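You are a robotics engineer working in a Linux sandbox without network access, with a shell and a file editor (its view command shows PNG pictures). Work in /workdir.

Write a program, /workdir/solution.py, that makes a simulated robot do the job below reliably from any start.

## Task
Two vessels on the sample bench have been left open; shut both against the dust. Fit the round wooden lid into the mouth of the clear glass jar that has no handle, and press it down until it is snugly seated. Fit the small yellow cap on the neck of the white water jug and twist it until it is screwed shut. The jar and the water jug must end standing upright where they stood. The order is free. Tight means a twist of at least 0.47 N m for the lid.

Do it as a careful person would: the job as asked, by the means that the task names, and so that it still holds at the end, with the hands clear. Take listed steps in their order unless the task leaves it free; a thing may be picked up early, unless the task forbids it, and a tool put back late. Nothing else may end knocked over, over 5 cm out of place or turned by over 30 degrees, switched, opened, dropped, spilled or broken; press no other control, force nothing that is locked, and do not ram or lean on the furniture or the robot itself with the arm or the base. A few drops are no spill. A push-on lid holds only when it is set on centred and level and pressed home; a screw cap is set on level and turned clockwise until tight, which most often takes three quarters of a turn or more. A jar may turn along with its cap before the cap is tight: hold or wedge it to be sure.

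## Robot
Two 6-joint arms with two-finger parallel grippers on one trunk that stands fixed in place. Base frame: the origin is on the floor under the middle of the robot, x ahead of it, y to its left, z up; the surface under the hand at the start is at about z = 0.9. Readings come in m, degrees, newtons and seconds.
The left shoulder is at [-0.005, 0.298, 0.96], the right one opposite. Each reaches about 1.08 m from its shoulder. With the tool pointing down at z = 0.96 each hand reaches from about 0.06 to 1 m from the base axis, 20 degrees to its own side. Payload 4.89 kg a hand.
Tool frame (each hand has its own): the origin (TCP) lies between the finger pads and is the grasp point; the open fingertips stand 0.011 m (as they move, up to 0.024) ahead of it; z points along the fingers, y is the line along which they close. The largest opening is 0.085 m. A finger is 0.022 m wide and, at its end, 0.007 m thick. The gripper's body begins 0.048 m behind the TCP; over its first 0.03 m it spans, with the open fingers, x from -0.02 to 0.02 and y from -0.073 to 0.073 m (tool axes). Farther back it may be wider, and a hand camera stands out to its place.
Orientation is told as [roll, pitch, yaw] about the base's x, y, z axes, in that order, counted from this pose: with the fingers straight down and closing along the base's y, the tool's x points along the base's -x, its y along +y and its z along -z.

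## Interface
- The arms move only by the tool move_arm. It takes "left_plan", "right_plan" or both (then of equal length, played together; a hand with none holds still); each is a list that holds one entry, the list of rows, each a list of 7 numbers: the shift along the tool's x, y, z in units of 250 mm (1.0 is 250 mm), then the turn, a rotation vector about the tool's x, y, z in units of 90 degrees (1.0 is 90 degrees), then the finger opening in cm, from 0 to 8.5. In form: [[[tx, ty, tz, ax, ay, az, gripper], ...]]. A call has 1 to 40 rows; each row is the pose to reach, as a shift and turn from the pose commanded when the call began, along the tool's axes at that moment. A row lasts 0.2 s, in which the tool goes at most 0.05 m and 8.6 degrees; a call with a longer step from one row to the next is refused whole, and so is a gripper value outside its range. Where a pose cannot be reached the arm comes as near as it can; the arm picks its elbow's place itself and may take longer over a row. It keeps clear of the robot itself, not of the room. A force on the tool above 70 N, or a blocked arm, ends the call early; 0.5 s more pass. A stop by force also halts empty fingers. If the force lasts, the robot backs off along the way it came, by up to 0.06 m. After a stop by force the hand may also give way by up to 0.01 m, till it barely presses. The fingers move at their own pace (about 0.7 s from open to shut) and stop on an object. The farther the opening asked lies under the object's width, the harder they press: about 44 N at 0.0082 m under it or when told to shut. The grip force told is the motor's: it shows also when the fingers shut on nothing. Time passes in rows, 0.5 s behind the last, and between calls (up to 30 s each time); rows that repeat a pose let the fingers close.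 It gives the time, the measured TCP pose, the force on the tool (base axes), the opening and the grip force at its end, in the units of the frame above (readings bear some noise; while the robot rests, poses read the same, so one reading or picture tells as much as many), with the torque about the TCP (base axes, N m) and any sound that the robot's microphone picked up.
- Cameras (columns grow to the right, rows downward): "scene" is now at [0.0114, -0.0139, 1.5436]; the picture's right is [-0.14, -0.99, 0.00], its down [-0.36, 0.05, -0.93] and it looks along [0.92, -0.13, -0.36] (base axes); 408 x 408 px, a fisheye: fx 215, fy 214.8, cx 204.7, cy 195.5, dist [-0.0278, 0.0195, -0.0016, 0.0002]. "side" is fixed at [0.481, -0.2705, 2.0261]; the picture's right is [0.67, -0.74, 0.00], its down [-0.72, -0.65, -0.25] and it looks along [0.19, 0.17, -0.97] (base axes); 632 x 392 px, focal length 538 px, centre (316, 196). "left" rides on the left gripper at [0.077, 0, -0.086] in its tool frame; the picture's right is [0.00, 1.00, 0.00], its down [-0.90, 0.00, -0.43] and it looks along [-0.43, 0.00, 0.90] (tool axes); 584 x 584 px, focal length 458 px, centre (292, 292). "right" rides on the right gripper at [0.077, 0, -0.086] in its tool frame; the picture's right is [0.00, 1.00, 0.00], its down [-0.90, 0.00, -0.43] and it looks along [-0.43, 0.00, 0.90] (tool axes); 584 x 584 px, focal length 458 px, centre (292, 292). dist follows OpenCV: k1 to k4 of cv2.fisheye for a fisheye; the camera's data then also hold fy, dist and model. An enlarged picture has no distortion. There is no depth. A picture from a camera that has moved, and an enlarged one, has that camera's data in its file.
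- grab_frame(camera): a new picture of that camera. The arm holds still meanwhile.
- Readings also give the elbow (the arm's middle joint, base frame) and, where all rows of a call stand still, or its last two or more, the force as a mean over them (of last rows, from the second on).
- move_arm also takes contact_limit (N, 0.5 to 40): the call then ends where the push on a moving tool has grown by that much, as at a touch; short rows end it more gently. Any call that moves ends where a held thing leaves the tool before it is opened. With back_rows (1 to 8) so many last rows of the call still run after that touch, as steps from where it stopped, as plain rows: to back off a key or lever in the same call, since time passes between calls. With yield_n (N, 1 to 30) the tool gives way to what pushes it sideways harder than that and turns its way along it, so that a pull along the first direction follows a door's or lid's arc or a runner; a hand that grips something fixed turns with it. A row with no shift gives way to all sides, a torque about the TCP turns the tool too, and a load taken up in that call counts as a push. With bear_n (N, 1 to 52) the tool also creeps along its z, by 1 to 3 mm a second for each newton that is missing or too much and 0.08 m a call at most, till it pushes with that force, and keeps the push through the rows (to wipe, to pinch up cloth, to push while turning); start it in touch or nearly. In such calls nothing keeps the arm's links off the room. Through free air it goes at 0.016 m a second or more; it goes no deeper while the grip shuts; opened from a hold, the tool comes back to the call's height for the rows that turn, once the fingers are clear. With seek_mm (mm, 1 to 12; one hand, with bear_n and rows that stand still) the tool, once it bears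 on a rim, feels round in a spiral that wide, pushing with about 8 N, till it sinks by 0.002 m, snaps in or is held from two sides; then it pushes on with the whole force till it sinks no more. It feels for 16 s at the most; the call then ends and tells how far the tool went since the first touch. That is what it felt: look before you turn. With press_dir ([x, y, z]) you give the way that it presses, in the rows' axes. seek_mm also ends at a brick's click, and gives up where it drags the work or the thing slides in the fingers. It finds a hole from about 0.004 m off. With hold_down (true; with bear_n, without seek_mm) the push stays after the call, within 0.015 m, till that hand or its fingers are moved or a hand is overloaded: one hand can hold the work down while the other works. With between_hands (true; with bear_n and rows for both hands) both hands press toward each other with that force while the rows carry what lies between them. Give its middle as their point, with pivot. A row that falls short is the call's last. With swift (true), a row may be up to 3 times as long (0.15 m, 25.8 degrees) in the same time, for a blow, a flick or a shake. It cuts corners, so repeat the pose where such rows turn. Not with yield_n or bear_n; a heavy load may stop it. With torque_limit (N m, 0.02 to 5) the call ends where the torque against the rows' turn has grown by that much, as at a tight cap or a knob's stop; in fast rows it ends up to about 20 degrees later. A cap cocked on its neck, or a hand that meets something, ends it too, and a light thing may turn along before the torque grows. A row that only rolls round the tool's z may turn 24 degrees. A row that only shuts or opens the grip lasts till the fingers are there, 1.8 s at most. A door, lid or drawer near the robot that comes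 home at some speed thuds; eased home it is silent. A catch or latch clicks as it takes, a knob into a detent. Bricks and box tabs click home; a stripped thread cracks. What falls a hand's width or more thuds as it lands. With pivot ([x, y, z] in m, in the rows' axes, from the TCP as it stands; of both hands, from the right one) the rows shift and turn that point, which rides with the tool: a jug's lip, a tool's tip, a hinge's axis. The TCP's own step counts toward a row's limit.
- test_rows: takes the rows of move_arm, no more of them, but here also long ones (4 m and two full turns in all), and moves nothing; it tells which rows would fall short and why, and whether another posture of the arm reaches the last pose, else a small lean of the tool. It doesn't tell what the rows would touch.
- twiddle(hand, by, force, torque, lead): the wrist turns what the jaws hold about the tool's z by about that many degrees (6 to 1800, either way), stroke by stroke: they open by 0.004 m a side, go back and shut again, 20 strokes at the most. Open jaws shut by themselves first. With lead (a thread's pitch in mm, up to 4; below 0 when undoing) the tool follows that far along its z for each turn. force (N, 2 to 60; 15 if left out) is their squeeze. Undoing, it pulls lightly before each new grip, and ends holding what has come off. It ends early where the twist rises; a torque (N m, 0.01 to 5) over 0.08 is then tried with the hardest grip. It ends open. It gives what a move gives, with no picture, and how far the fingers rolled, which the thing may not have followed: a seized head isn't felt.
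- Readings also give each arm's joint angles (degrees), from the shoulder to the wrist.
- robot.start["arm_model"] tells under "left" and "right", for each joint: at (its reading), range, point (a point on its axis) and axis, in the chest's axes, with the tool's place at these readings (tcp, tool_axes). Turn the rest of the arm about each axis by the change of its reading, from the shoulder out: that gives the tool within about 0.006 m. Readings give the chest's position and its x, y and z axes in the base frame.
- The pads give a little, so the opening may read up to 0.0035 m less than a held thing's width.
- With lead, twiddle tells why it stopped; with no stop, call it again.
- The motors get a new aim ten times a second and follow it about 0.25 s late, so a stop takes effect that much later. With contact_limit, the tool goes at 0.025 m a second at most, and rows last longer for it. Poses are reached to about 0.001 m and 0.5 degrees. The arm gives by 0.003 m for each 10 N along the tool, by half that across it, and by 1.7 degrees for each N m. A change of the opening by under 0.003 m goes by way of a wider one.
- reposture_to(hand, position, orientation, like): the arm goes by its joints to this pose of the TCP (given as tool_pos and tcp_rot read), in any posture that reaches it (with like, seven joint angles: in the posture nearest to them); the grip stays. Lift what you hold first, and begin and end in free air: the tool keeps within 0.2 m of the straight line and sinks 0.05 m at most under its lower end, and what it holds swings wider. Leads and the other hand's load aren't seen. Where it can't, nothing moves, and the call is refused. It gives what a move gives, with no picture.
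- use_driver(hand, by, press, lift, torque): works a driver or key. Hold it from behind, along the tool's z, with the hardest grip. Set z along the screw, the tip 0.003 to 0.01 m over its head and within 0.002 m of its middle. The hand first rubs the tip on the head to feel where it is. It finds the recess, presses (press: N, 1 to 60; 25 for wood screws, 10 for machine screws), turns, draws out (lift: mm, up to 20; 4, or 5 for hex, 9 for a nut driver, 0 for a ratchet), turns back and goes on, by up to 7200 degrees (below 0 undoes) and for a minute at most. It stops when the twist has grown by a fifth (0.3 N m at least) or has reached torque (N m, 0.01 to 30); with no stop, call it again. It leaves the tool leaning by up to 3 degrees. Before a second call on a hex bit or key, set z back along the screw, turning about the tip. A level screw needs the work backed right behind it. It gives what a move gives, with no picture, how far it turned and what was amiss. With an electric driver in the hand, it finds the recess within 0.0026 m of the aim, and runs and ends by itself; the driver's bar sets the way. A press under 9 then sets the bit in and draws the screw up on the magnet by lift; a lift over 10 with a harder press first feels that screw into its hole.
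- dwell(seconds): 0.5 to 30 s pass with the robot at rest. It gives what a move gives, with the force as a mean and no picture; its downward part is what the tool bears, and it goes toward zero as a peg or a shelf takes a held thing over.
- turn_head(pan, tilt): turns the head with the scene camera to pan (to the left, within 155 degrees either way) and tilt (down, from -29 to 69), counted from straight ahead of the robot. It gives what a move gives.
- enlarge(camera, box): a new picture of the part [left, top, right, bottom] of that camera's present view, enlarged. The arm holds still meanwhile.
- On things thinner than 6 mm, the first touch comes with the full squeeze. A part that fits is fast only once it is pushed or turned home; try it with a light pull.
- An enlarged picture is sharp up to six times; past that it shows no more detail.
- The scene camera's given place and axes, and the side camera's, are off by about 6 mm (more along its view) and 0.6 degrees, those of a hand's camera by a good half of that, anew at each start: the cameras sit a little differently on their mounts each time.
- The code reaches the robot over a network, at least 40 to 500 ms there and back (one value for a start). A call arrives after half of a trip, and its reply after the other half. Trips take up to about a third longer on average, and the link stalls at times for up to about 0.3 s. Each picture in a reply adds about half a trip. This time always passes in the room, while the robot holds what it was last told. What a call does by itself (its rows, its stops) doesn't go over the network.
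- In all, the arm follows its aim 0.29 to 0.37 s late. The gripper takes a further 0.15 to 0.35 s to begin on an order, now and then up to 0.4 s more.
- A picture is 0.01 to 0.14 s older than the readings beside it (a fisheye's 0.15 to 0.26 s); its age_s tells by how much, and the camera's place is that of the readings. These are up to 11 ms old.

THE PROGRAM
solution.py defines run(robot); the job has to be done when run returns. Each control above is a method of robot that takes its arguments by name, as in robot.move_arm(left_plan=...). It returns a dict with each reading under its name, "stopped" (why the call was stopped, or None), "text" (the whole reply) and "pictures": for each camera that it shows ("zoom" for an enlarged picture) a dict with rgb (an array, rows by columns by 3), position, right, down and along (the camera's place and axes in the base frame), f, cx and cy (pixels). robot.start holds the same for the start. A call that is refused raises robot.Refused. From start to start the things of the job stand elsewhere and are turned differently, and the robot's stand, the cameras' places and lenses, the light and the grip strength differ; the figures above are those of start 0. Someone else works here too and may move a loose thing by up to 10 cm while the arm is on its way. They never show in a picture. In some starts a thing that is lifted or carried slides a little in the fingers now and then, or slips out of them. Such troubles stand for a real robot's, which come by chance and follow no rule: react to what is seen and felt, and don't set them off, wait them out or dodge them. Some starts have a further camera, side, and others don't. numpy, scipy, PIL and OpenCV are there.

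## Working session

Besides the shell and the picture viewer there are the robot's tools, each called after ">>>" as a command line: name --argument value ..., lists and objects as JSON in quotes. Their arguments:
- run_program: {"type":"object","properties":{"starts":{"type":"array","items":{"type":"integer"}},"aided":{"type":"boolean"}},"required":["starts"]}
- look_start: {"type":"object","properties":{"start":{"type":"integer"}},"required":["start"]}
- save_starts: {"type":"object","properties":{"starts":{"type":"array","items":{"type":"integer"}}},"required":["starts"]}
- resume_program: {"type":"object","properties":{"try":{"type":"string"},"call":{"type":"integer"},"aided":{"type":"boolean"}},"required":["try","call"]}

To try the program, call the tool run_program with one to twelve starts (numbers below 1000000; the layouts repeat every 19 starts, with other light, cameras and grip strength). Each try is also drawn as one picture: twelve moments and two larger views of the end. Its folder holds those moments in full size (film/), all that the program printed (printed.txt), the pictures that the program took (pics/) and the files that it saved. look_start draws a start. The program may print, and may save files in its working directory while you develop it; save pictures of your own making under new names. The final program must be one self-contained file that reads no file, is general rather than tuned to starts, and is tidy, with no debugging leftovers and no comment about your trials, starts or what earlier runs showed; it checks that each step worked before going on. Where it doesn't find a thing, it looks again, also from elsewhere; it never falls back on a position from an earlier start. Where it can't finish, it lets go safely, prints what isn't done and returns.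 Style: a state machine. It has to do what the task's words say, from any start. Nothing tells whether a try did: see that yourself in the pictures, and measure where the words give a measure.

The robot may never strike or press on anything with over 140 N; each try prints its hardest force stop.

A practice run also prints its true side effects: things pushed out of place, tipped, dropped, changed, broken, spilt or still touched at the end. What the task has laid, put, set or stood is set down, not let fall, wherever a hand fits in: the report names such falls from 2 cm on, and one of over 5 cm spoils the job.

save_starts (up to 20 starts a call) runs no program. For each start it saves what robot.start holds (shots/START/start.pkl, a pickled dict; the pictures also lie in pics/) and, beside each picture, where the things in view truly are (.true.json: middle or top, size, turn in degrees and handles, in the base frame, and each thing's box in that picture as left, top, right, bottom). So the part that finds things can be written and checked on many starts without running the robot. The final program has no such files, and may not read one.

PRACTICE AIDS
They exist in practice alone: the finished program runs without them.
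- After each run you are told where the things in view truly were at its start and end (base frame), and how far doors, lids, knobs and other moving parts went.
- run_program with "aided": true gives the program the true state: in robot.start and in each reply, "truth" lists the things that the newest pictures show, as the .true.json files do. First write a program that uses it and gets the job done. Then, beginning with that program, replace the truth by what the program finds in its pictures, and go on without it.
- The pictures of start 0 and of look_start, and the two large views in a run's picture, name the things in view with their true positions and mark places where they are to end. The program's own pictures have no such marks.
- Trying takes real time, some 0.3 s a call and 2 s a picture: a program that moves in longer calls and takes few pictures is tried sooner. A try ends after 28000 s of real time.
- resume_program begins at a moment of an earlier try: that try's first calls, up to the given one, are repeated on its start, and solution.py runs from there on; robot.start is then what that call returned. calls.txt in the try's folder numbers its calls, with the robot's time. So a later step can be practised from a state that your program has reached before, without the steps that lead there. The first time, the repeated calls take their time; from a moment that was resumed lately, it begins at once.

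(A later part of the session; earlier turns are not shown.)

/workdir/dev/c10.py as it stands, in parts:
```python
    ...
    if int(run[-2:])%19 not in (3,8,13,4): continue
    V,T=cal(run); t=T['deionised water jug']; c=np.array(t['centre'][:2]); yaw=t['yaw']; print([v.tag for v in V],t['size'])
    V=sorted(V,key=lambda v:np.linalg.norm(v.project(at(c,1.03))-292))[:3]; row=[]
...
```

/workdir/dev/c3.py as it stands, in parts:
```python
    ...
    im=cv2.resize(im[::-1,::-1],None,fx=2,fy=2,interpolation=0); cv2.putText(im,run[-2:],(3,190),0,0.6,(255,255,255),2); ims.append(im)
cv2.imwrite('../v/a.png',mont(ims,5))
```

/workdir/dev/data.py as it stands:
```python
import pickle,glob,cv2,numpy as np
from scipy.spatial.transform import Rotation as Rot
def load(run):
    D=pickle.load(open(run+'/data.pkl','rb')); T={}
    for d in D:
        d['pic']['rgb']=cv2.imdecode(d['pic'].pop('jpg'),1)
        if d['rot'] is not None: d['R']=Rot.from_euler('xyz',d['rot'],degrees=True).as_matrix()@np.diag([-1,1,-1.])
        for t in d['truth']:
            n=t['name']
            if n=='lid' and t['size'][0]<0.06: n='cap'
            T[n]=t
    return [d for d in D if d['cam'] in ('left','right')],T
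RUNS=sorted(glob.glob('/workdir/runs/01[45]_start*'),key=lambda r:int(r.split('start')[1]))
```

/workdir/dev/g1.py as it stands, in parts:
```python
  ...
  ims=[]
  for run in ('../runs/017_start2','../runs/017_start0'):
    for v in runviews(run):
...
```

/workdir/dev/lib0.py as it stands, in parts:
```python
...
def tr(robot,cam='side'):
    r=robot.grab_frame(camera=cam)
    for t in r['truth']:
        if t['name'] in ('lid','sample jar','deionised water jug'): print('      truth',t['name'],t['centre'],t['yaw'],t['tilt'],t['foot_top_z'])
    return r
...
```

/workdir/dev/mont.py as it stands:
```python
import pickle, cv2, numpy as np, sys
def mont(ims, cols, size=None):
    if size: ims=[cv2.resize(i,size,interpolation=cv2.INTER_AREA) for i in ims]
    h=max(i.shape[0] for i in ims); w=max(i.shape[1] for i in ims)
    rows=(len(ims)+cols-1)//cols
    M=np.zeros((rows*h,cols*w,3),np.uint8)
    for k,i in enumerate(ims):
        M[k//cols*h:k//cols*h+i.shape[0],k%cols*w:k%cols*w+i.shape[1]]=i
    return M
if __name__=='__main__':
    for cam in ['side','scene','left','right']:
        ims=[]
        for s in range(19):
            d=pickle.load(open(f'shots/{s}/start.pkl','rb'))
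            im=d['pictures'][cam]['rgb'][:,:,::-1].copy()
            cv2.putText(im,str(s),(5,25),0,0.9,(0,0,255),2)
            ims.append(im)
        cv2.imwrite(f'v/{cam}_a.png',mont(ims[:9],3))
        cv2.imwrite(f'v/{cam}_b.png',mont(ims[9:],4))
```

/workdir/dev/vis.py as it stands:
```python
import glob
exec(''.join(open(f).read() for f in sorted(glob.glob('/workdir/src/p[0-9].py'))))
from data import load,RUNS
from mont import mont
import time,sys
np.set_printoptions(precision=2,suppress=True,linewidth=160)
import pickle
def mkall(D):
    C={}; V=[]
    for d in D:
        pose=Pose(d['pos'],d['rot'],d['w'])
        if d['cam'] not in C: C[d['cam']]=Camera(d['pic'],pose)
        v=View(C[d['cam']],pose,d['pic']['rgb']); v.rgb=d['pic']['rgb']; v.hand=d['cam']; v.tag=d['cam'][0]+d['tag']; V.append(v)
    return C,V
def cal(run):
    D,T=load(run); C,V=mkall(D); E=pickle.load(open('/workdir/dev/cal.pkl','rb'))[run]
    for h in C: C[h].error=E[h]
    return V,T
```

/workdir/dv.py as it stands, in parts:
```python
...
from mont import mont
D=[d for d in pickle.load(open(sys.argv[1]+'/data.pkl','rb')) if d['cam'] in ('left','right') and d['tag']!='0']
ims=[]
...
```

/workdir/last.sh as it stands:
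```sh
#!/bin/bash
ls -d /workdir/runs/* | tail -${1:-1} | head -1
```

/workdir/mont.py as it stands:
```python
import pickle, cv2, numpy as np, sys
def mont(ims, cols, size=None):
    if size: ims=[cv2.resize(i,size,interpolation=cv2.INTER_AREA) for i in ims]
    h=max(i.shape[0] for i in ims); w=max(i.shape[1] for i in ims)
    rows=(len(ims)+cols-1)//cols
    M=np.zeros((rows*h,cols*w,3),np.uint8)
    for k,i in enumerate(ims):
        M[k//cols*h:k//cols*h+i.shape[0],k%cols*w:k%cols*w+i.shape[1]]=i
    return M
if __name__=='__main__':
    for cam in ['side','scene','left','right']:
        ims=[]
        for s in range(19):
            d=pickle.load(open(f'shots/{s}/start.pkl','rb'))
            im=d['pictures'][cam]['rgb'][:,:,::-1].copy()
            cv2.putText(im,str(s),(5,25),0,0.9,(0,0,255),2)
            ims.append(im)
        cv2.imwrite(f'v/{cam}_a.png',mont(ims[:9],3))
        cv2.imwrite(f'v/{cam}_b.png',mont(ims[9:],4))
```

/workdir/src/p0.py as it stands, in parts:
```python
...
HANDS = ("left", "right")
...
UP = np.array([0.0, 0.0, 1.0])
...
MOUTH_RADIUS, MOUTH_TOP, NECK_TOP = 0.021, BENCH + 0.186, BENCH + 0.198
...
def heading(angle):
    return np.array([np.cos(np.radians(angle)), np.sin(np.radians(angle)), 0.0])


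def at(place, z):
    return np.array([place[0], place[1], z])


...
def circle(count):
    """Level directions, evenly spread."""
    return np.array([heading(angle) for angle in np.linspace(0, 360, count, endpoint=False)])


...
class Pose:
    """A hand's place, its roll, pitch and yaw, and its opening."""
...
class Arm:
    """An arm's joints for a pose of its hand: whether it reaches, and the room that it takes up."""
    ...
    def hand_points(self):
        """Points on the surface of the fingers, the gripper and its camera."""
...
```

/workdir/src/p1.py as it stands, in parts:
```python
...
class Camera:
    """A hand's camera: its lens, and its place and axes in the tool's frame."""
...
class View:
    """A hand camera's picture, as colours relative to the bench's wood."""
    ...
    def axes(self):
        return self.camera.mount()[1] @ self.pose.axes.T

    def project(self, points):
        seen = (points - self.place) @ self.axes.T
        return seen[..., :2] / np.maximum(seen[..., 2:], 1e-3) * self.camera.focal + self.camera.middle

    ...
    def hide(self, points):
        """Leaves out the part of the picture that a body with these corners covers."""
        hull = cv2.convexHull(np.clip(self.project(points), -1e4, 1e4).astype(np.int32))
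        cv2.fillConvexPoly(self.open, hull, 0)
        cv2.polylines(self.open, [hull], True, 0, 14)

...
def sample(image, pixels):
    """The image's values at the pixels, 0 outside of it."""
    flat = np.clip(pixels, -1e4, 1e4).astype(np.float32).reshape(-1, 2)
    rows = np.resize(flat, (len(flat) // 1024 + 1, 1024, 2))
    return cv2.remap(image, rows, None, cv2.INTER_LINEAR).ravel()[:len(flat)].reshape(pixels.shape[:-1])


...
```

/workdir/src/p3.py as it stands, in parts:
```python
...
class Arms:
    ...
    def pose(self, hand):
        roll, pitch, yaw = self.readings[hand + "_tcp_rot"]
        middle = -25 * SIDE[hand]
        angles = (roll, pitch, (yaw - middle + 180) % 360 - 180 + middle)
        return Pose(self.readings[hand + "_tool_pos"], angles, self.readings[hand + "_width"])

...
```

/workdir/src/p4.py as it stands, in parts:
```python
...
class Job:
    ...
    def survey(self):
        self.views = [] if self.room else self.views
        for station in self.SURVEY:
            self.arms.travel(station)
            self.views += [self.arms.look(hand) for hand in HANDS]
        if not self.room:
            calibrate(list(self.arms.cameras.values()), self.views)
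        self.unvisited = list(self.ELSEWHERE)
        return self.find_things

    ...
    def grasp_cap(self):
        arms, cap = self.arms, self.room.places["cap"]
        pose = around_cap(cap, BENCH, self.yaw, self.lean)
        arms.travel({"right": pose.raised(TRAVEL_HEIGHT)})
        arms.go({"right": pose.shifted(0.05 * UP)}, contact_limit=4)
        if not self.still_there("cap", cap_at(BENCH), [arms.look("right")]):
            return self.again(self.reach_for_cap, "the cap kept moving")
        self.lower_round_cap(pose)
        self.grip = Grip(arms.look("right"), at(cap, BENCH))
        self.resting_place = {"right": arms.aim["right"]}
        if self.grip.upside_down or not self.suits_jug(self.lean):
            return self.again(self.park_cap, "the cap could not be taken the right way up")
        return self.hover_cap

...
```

View /workdir/v/a.png

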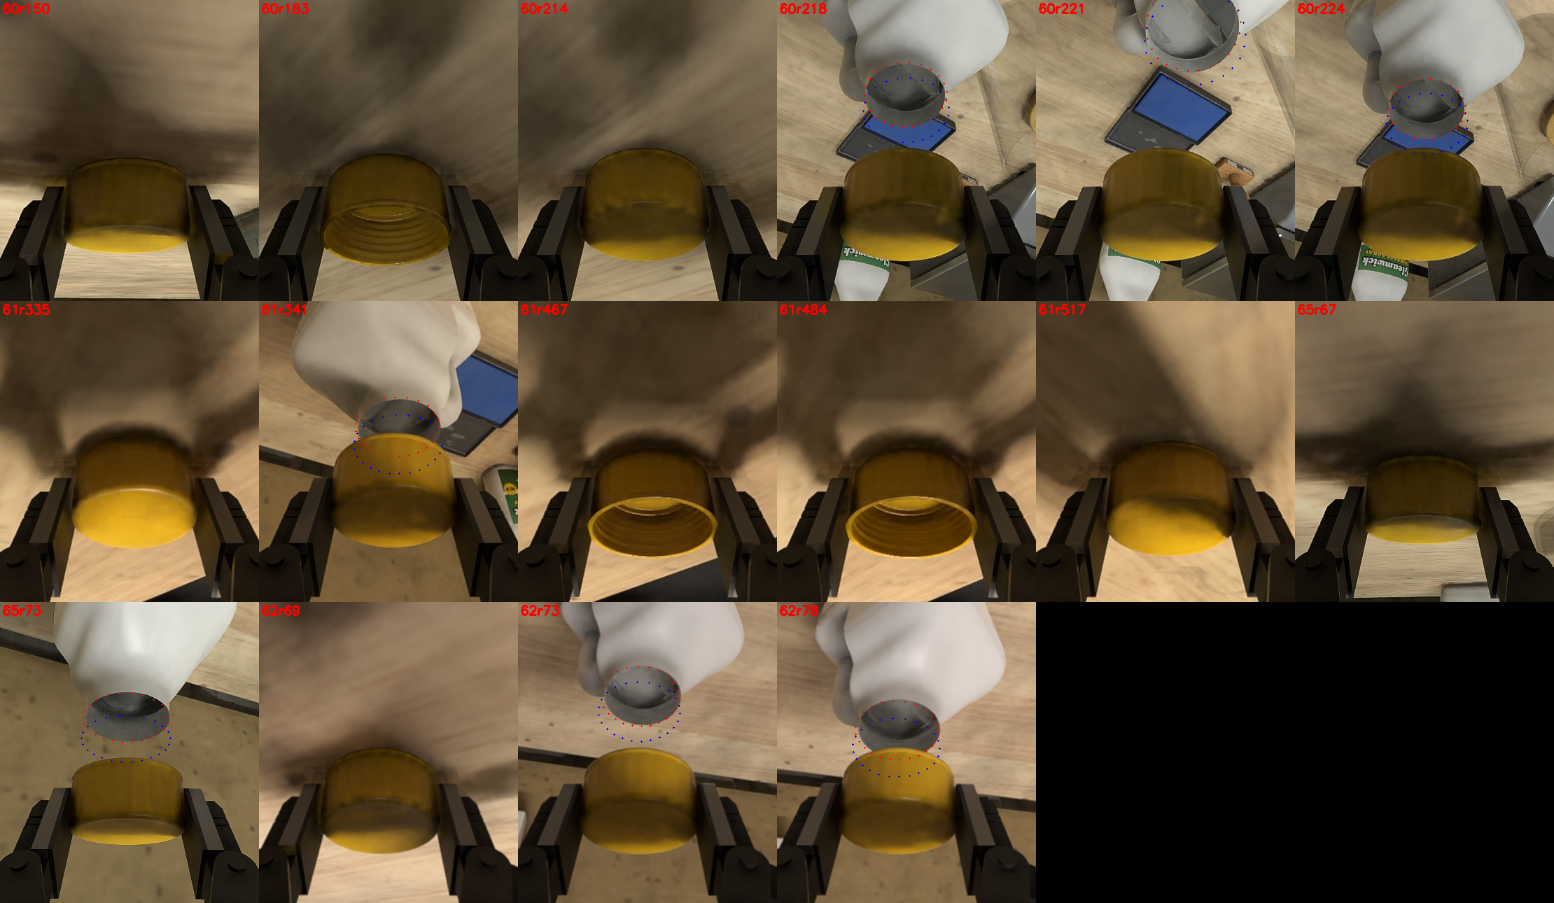

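```bash
cd /workdir && free -m | head -2; cat > dev/lz.py <<'EOF'
from vis import *
NM={'sample jar':'jar','deionised water jug':'jug'}
def views(run,want=lambda d:True):
    run=glob.glob('/workdir/runs/'+run+'*')[0] if not run.startswith('/') else run
    D=pickle.load(open(run+'/data.pkl','rb')); E=pickle.load(open(run+'/cal.pkl','rb')); C={}; L={}
    for d in D:
        pose=Pose(d['pos'],d['rot'],d['w'])
        if d['cam'] not in C: C[d['cam']]=Camera(d['pic'],pose); C[d['cam']].error=E[d['cam']]
        T={('cap' if t['name']=='lid' and t['size'][0]<0.06 else NM.get(t['name'],t['name'])):t for t in d['truth']}; L.update(T); d['T']=T
        if not want(d): continue
        rgb=cv2.imdecode(d['pic']['jpg'],1); v=View(C[d['cam']],pose,rgb); v.rgb=rgb; v.T=T; v.L=dict(L); v.state=d['state']; v.hand=d['cam']; v.n=int(d['tag']); v.tag=run.split('start')[1]+d['cam'][0]+d['tag']
        if 'all' in d:
            o=HANDS[d['cam']=='left']; P=Arm(o,Pose(d['all'][o+'_tool_pos'],d['all'][o+'_tcp_rot'],d['all'][o+'_width'])).hand_points()
            if ((P-v.place)@v.axes[2]).min()>0.02: v.hide(P)
        yield v
def crop(v,c,r,size=160,img=None,text=''):
    c=np.array(c); m=v.project(c); s=r*458/np.linalg.norm(v.place-c)
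    im=cv2.resize(cv2.getRectSubPix(v.rgb if img is None else img,(int(2*s),int(2*s)),tuple(map(float,m))),(size,size),interpolation=cv2.INTER_CUBIC)
    cv2.putText(im,v.tag+' '+text,(3,12),0,0.45,(255,0,0),1); return im[...,::-1]
def save(ims,cols): cv2.imwrite('/workdir/v/a.png',mont(ims,cols,None))
NEW=('030_start57','030_start58','037_start60','037_start61','037_start62','037_start65')
EOF
cat > dev/g3.py <<'EOF'
from lz import *
ims=[]
for run in NEW:
    seen={}
    for v in views(run,lambda d:d['state'] in('reach_for_cap','grasp_cap') and 'cap' in d['T'] and d['w']>0.055):
        t=v.T['cap']; k=(v.state,t['tilt']); seen[k]=seen.get(k,0)+1
        if seen[k]<=2: ims.append(crop(v,t['centre'],0.034,text='%d'%t['tilt']))
save(ims,8)
EOF
cd dev && python3 g3.py
```

```text
               total        used        free      shared  buff/cache   available
Mem:            3987         257        3821          13          64        3729
```

View /workdir/v/a.png

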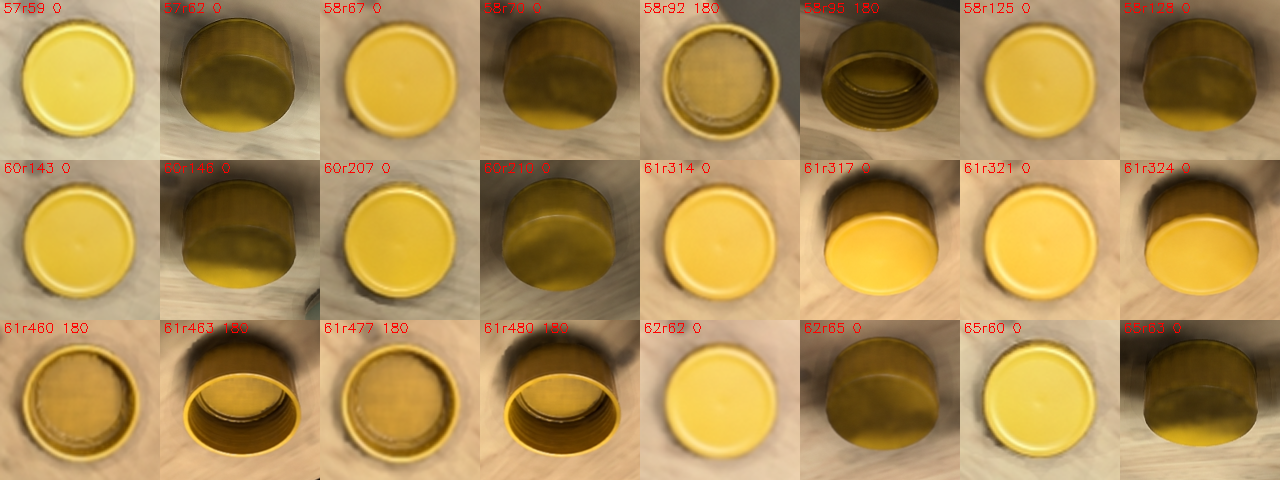

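```bash
cd /workdir && cat > dev/g4.py <<'EOF'
from lz import *
im=np.full((700,1400,3),255,np.uint8)
def plot(x0,a,b,col,sa,sb,oa,ob):
    for u,w in zip(a,b): cv2.circle(im,(int(x0+oa+u*sa),int(ob-w*sb)),1,col,-1)
def take(v,P):
    px=v.project(P); ok=sample(v.open,px)>0.9
    return [sample(c,px)[ok] for c in (v.light,v.warm,v.red)]
def doit(v,T):
    if 'cap' in T and T['cap']['tilt'] in (0,180):
        c=np.array(T['cap']['centre']); tw=v.place-c; a=np.degrees(np.arctan2(tw[1],tw[0]))
        l,w,r=take(v,c+0.011*UP+0.014*circle(6)); plot(0,r,w-r,(0,170,200),700,280,250,620)
        if np.hypot(*tw[:2])>0.6*tw[2]:
            l,w,r=take(v,np.array([c+0.024*heading(a+k) for k in (-40,0,40)])); plot(0,r,w-r,(0,0,255),700,280,250,620)
    if 'lid' in T:
        c=np.array(T['lid']['centre']); tw=v.place-c; a=np.degrees(np.arctan2(tw[1],tw[0]))
        l,w,r=take(v,c+0.012*UP+0.03*circle(4)); plot(0,r,w-r,(255,0,0),700,280,250,620)
        if np.hypot(*tw[:2])>0.6*tw[2]:
            l,w,r=take(v,np.array([c+0.004*UP+0.05*heading(a+k) for k in (-40,0,40)])); plot(0,r,w-r,(255,0,255),700,280,250,620)
    if 'jug' in T and np.linalg.norm(v.place-T['jug']['centre'])<0.45 and v.state in ('find_things','hover_cap') and ('cap' not in T or T['cap']['centre'][2]<1.0 or T['cap']['centre'][2]>1.145):
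        c=at(T['jug']['centre'],MOUTH_TOP)
        l,w,r=take(v,c+0.019*circle(12)); plot(700,w,l,(0,0,0),600,300,450,150)
        tw=v.place-c; a=np.degrees(np.arctan2(tw[1],tw[0]))
        l,w,r=take(v,np.array([c+0.024*heading(a+k) for k in (-50,-20,20,50)])); plot(700,w,l,(0,200,0),600,300,450,150)
for run in RUNS:
    V,T=cal(run); T={NM.get(k,k):t for k,t in T.items()}
    for v in V: v.state='x'; doit(v,T)
for run in NEW+('017_start0','017_start2'):
    for v in views(run,lambda d:int(d['tag'])<(520 if run=='037_start61' else 260)): doit(v,v.T)
for k in np.arange(-0.2,0.7,0.2): cv2.putText(im,'%.1f'%k,(int(250+k*700),690),0,0.4,(0,0,0))
for k in np.arange(0,2.2,0.25): cv2.putText(im,'%.2f'%k,(0,int(620-k*280)),0,0.4,(0,0,0))
for k in np.arange(-0.6,0.4,0.2): cv2.putText(im,'%.1f'%k,(int(1150+k*600),690),0,0.4,(0,0,0))
for k in np.arange(-1.75,0.5,0.25): cv2.putText(im,'%.2f'%k,(700,int(150-k*300)),0,0.4,(0,0,0))
cv2.imwrite('../v/a.png',im)
EOF
cd dev && python3 g4.py
```

```text
Traceback (most recent call last):
  File "/workdir/dev/g4.py", line 28, in <module>
    for v in views(run,lambda d:int(d['tag'])<(520 if run=='037_start61' else 260)): doit(v,v.T)
             ~~~~~^^^^^^^^^^^^^^^^^^^^^^^^^^^^^^^^^^^^^^^^^^^^^^^^^^^^^^^^^^^^^^^^^
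  File "/workdir/dev/lz.py", line 5, in views
    D=pickle.load(open(run+'/data.pkl','rb')); E=pickle.load(open(run+'/cal.pkl','rb')); C={}; L={}
                  ~~~~^^^^^^^^^^^^^^^^^^^^^^
FileNotFoundError: [Errno 2] No such file or directory: '/workdir/runs/017_start2/data.pkl'
```

View /workdir/v/a.png

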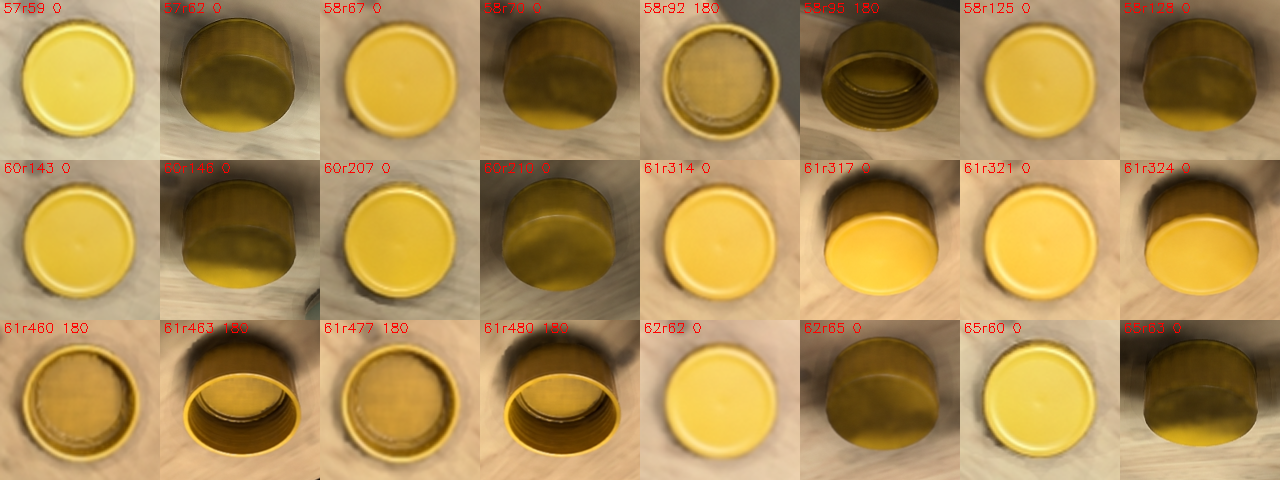

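```bash
cd /workdir; ls; wc -l src/*.py; cat src/p0.py src/p1.py
```

```text
__pycache__
build.sh
dev
dump.py
dv.py
grid.py
last.sh
m.py
mont.py
pics
runs
shots
solution.py
src
src_v1
start0
v
xb.sh
  163 src/p0.py
  159 src/p1.py
  226 src/p2.py
  130 src/p3.py
  630 src/p4.py
 1308 total
"""Shuts the glass jar with its wooden lid, and the water jug with its screw cap.

The lid is wider than a gripper opens, so both hands carry it between their fingertips. The cap is run down in
the right hand's grip and then tightened with the fingertips pressed on its top, which also pins the jug.
Lengths are in metres, angles in degrees and forces in newtons, in the base frame unless said otherwise.
"""
import itertools

import cv2
import numpy as np
from scipy import ndimage
from scipy.optimize import least_squares
from scipy.spatial.transform import Rotation

HANDS = ("left", "right")
SIDE = {"left": 1, "right": -1}
UP = np.array([0.0, 0.0, 1.0])
OPEN, SHUT = 0.085, 0.0
FINGER_HALF_WIDTH = 0.011

BENCH = 0.9
TRAVEL_HEIGHT = BENCH + 0.27
JAR_RADIUS, JAR_TOP = 0.05, BENCH + 0.164
LID_RADIUS, LID_HEIGHT, PLUG_HEIGHT = 0.05, 0.025, 0.0085
MOUTH_RADIUS, MOUTH_TOP, NECK_TOP = 0.021, BENCH + 0.186, BENCH + 0.198
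CAP_RADIUS, CAP_HEIGHT = 0.024, 0.022
LID_SEAT = JAR_TOP - PLUG_HEIGHT
CAP_SEAT = BENCH + 0.181


class Trouble(Exception):
    """A step did not work out."""


# ---------------------------------------------------------------- geometry

def heading(angle):
    return np.array([np.cos(np.radians(angle)), np.sin(np.radians(angle)), 0.0])


def at(place, z):
    return np.array([place[0], place[1], z])


def apart(a, b):
    """The level distance between two places."""
    return np.hypot(a[0] - b[0], a[1] - b[1])


def box(xs, ys, zs):
    return np.array(list(itertools.product(xs, ys, zs)), float)


def circle(count):
    """Level directions, evenly spread."""
    return np.array([heading(angle) for angle in np.linspace(0, 360, count, endpoint=False)])


def drum(place, radius, foot, top):
    """Points round the foot and the top of an upright cylinder."""
    return np.vstack([at(place, z) + radius * circle(60) for z in (foot, top)])


def fingertip(opening):
    """How far the fingertips stand ahead of the TCP."""
    return np.sqrt(0.05715**2 - (opening / 2 - 0.005) ** 2) - 0.0321


class Pose:
    """A hand's place, its roll, pitch and yaw, and its opening."""

    def __init__(self, place, angles, opening):
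        self.place, self.angles, self.opening = np.array(place, float), np.array(angles, float), opening
        self.axes = Rotation.from_euler("xyz", self.angles, degrees=True).as_matrix() * [-1, 1, -1]

    @staticmethod
    def putting(local, point, yaw, lean, opening):
        """The pose that puts a point of the tool on a point of the room; the fingers lean towards the yaw."""
        turned = Pose(point, (0, -lean, yaw), opening)
        return turned.shifted(-turned.axes @ local)

    def point(self, local):
        return self.place + np.asarray(local) @ self.axes.T

    def local(self, point):
        return (point - self.place) @ self.axes

    def shifted(self, shift):
        return Pose(self.place + shift, self.angles, self.opening)

    def raised(self, z):
        return self.shifted(max(z - self.place[2], 0) * UP)

    def opened(self, opening):
        return Pose(self.place, self.angles, opening)

    def turned(self, pivot, turn):
        """Turned by roll, pitch and yaw about a point of the tool."""
        turned = Pose(self.place, self.angles + turn, self.opening)
        return turned.shifted(self.point(pivot) - turned.point(pivot))

    def towards(self, other, share):
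        return Pose(self.place + share * (other.place - self.place),
                    self.angles + share * (other.angles - self.angles), other.opening)


class Arm:
    """An arm's joints for a pose of its hand: whether it reaches, and the room that it takes up."""

    UPPER, FORE, LONGEST = 0.425, 0.392, 0.808

    def __init__(self, hand, pose):
        self.pose = pose
        wrist = pose.point((0, 0, -0.242))
        offset = wrist - self.shoulder(hand)
        swing = self.bearing(hand, wrist) + SIDE[hand] * np.degrees(np.arcsin(min(0.134 / np.hypot(*offset[:2]), 1)))
        ahead, across = heading(swing), heading(swing + 90)
        back = np.cross(across, pose.axes[:, 2])
        knuckle = wrist + 0.1 * back / np.linalg.norm(back)
        end = knuckle + SIDE[hand] * 0.127 * across
        out, up = (end - self.shoulder(hand)) @ ahead, end[2] - self.shoulder(hand)[2]
        length = np.hypot(out, up)
        bend = np.arccos(np.clip((self.UPPER**2 + length**2 - self.FORE**2) / (2 * self.UPPER * length), -1, 1))
        rise = np.arctan2(up, out) + bend
        elbow = self.shoulder(hand) + self.UPPER * (np.cos(rise) * ahead + np.sin(rise) * UP)
        self.links = (elbow, end, knuckle, wrist, pose.point((0, 0, -0.11)))
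        self.reaches = length < self.LONGEST and out > 0.15 and abs(pose.angles[2] - swing) < 172.5

    @staticmethod
    def shoulder(hand):
        return np.array([0.06, 0.42 * SIDE[hand], 0.96])

    @staticmethod
    def bearing(hand, place):
        """The heading from the shoulder to a place."""
        offset = place[:2] - Arm.shoulder(hand)[:2]
        return np.degrees(np.arctan2(offset[1], offset[0]))

    def hand_points(self):
        """Points on the surface of the fingers, the gripper and its camera."""
        tip, half = fingertip(self.pose.opening), self.pose.opening / 2
        levels = ((tip, 0.011, half + 0.008), (tip - 0.012, 0.011, half + 0.01), (tip - 0.025, 0.014, half + 0.018),
                  (tip - 0.04, 0.018, half + 0.03), (-0.048, 0.02, max(half + 0.031, 0.06)), (-0.075, 0.02, 0.068))
        points = [box((-x, x), np.linspace(-y, y, 7), (z,)) for z, x, y in levels]
        points.append(box((-0.055, -0.03, 0.03, 0.055, 0.075, 0.097), (-0.022, 0, 0.022), (-0.078, -0.112)))
        return self.pose.point(np.vstack(points))

    def spheres(self):
        """Centres and radii of spheres that stand for the hand and the forearm."""
        links = np.vstack([np.linspace(a, b, 6) for a, b in zip(self.links, self.links[1:])])
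        points = self.hand_points()
        return np.vstack([points, links]), np.append(np.zeros(len(points)), np.full(len(links), 0.042))


def gap_between(poses):
    """The least distance between the two arms."""
    (a, a_radii), (b, b_radii) = (Arm(hand, poses[hand]).spheres() for hand in HANDS)
    return (np.linalg.norm(a[:, None] - b, axis=2) - a_radii[:, None] - b_radii).min()


def within_reach(poses):
    return all(Arm(hand, pose).reaches for hand, pose in poses.items())


# ---------------------------------------------------------------- pictures

class Camera:
    """A hand's camera: its lens, and its place and axes in the tool's frame."""

    def __init__(self, picture, pose):
        self.place = (picture["position"] - pose.place) @ pose.axes
        self.axes = Rotation.from_matrix([picture[k] for k in ("right", "down", "along")]).as_matrix() @ pose.axes
        self.focal = picture["f"]
        self.middle = np.array([picture["cx"], picture["cy"]]) - 0.5
        self.error = np.zeros(6)

    def mount(self):
        """Place and axes, put right by the mount's error (a shift and a turn in the camera's axes)."""
        return self.place + self.error[:3] @ self.axes, Rotation.from_rotvec(self.error[3:]).as_matrix() @ self.axes


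class View:
    """A hand camera's picture, as colours relative to the bench's wood."""

    def __init__(self, camera, pose, rgb):
        self.camera, self.pose = camera, pose
        log = np.log(cv2.GaussianBlur(rgb.astype(np.float32), (0, 0), 0.8) + 6)
        self.light = log.mean(axis=2)
        self.warm = log[..., 0] - log[..., 2]
        self.red = log[..., 0] - log[..., 1]
        self.open = np.ones(self.light.shape, np.float32)
        self.hide_fingers()
        woody = (self.warm > 0.18) & (self.warm < 0.62) & (self.light > 4.2) & (self.open > 0)
        for channel in (self.light, self.warm, self.red):
            channel -= np.median(channel[woody]) if woody.any() else 0.0

    @property
    def place(self):
        return self.pose.point(self.camera.mount()[0])

    @property
    def axes(self):
        return self.camera.mount()[1] @ self.pose.axes.T

    def project(self, points):
        seen = (points - self.place) @ self.axes.T
        return seen[..., :2] / np.maximum(seen[..., 2:], 1e-3) * self.camera.focal + self.camera.middle

    def on_bench(self, pixels):
        """Where the pixels' rays meet the bench."""
        rays = np.column_stack([(pixels - self.camera.middle) / self.camera.focal, np.ones(len(pixels))]) @ self.axes
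        return self.place + rays * (BENCH - self.place[2]) / np.minimum(rays[:, 2:], -1e-3)

    def hide(self, points):
        """Leaves out the part of the picture that a body with these corners covers."""
        hull = cv2.convexHull(np.clip(self.project(points), -1e4, 1e4).astype(np.int32))
        cv2.fillConvexPoly(self.open, hull, 0)
        cv2.polylines(self.open, [hull], True, 0, 14)

    def hide_fingers(self):
        tip, half = fingertip(self.pose.opening), self.pose.opening / 2
        parts = [box((-0.02, 0.02), (-0.04, 0.04), (-0.06, -0.048))]
        for side in (-1, 1):
            parts.append(box((-0.011, 0.011), (side * half, side * (half + 0.008)), (tip - 0.04, tip)))
            parts.append(np.vstack([box((-0.015, 0.015), (side * half, side * (half + 0.012)), (tip - 0.025,)),
                                    box((-0.02, 0.02), (side * half, side * (half + 0.022)), (tip - 0.046,)),
                                    box((-0.02, 0.02), (side * 0.005, side * 0.07), (-0.07,))]))
        for corners in parts:
            self.hide(self.pose.point(corners))

    def shade(self):
        """Rises where a thing's glass lies over the bench."""
        return -self.light

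    def lid_colour(self):
        return np.clip(self.warm / 0.3, 0, 1) * (self.warm < 0.75) * (abs(self.red - 0.2 * self.warm) < 0.07)

    def yellow(self):
        return np.clip((self.warm - 3 * self.red - 0.1) / 0.4, 0, 1) * (self.red > -0.25) * (self.light > -1.3)

    def white(self):
        return np.clip(-self.warm / 0.2, 0, 1) * (self.warm > -0.55) * (self.red > -0.25) * (self.light > -1.3)

    def hollow(self):
        """Rises inside the jug's mouth, which is darker than its plastic and greyer than the bench."""
        return -self.light - self.warm

    def wood(self):
        """1 where the bare bench shows, also through glass."""
        warm, red = (cv2.GaussianBlur(c, (0, 0), 1.5) for c in (self.warm, self.red))
        mask = (warm > -0.15) & (warm < 0.17) & (abs(red - 0.3 * warm) < 0.05) & (self.light > -1.1)
        mask = cv2.morphologyEx(mask.astype(np.uint8), cv2.MORPH_OPEN, np.ones((5, 5), np.uint8))
        return mask * self.open


def sample(image, pixels):
    """The image's values at the pixels, 0 outside of it."""
    flat = np.clip(pixels, -1e4, 1e4).astype(np.float32).reshape(-1, 2)
    rows = np.resize(flat, (len(flat) // 1024 + 1, 1024, 2))
    return cv2.remap(image, rows, None, cv2.INTER_LINEAR).ravel()[:len(flat)].reshape(pixels.shape[:-1])


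def bench_grid(step):
    """Points on the bench within the arms' reach."""
    xs, ys = np.meshgrid(np.arange(0.26, 1.06, step), np.arange(-0.66, 0.6, step), indexing="ij")
    return np.dstack([xs, ys, np.full(xs.shape, BENCH)])


def grain_matches(views):
    """Pixels of two views that show the same speck of the bench's grain."""
    step, half, slack = 0.001, 14, 14
    grid = bench_grid(step)
    maps = []
    for view in views:
        pixels = view.project(grid)
        light = sample(view.light, pixels)
        usable = (sample(view.wood(), pixels) > 0.5) & (np.linalg.norm(grid - view.place, axis=2) < 0.68)
        usable = cv2.blur(usable.astype(np.float32), (2 * half + 9,) * 2) > 0.97
        usable[:half + slack], usable[-half - slack:] = False, False
        usable[:, :half + slack], usable[:, -half - slack:] = False, False
        maps.append((cv2.GaussianBlur(light, (0, 0), 1.0) - cv2.GaussianBlur(light, (0, 0), 5.0), usable))
    matches = []
    for i, j in itertools.combinations(range(len(views)), 2):
        (first, usable_first), (second, usable_second) = maps[i], maps[j]
        specks = cv2.goodFeaturesToTrack(first, 70, 0.01, 18, mask=np.uint8(usable_first & usable_second), blockSize=9)
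        found = []
        for col, row in () if specks is None else specks[:, 0].astype(int):
            patch = first[row - half:row + half + 1, col - half:col + half + 1]
            wide = half + slack
            likeness = cv2.matchTemplate(second[row - wide:row + wide + 1, col - wide:col + wide + 1],
                                         patch, cv2.TM_CCOEFF_NORMED)
            r, c = np.unravel_index(likeness.argmax(), likeness.shape)
            if likeness[r, c] > 0.7 and 0 < min(r, c) and max(r, c) < 2 * slack:
                shift = [r + vertex(*likeness[r - 1:r + 2, c]) - slack, c + vertex(*likeness[r, c - 1:c + 2]) - slack, 0]
                found.append((grid[row, col], grid[row, col] + step * np.array(shift)))
        if found:
            found = np.array(found)
            matches.append((views[i], views[i].project(found[:, 0]), views[j], views[j].project(found[:, 1])))
    return matches


def vertex(before, peak, after):
    """The offset of a sampled peak from its middle sample."""
    return 0.5 * (before - after) / np.minimum(before - 2 * peak + after, -1e-9)


def calibrate(cameras, views):
    """Finds each camera's mounting error, such that all views agree on the bench's grain."""
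    matches = grain_matches(views)
    spread = np.array([0.003] * 3 + [0.006] * 3)

    def misfit(scaled):
        for camera, error in zip(cameras, scaled.reshape(-1, 6)):
            camera.error = error * spread
        gaps = [(a.on_bench(in_a) - b.on_bench(in_b))[:, :2].ravel() for a, in_a, b, in_b in matches]
        return np.concatenate([gap / 0.001 for gap in gaps] + [scaled])

    scaled = np.zeros(6 * len(cameras))
    for loss in ("soft_l1", "cauchy"):
        scaled = least_squares(misfit, scaled, loss=loss).x
    misfit(scaled)
```

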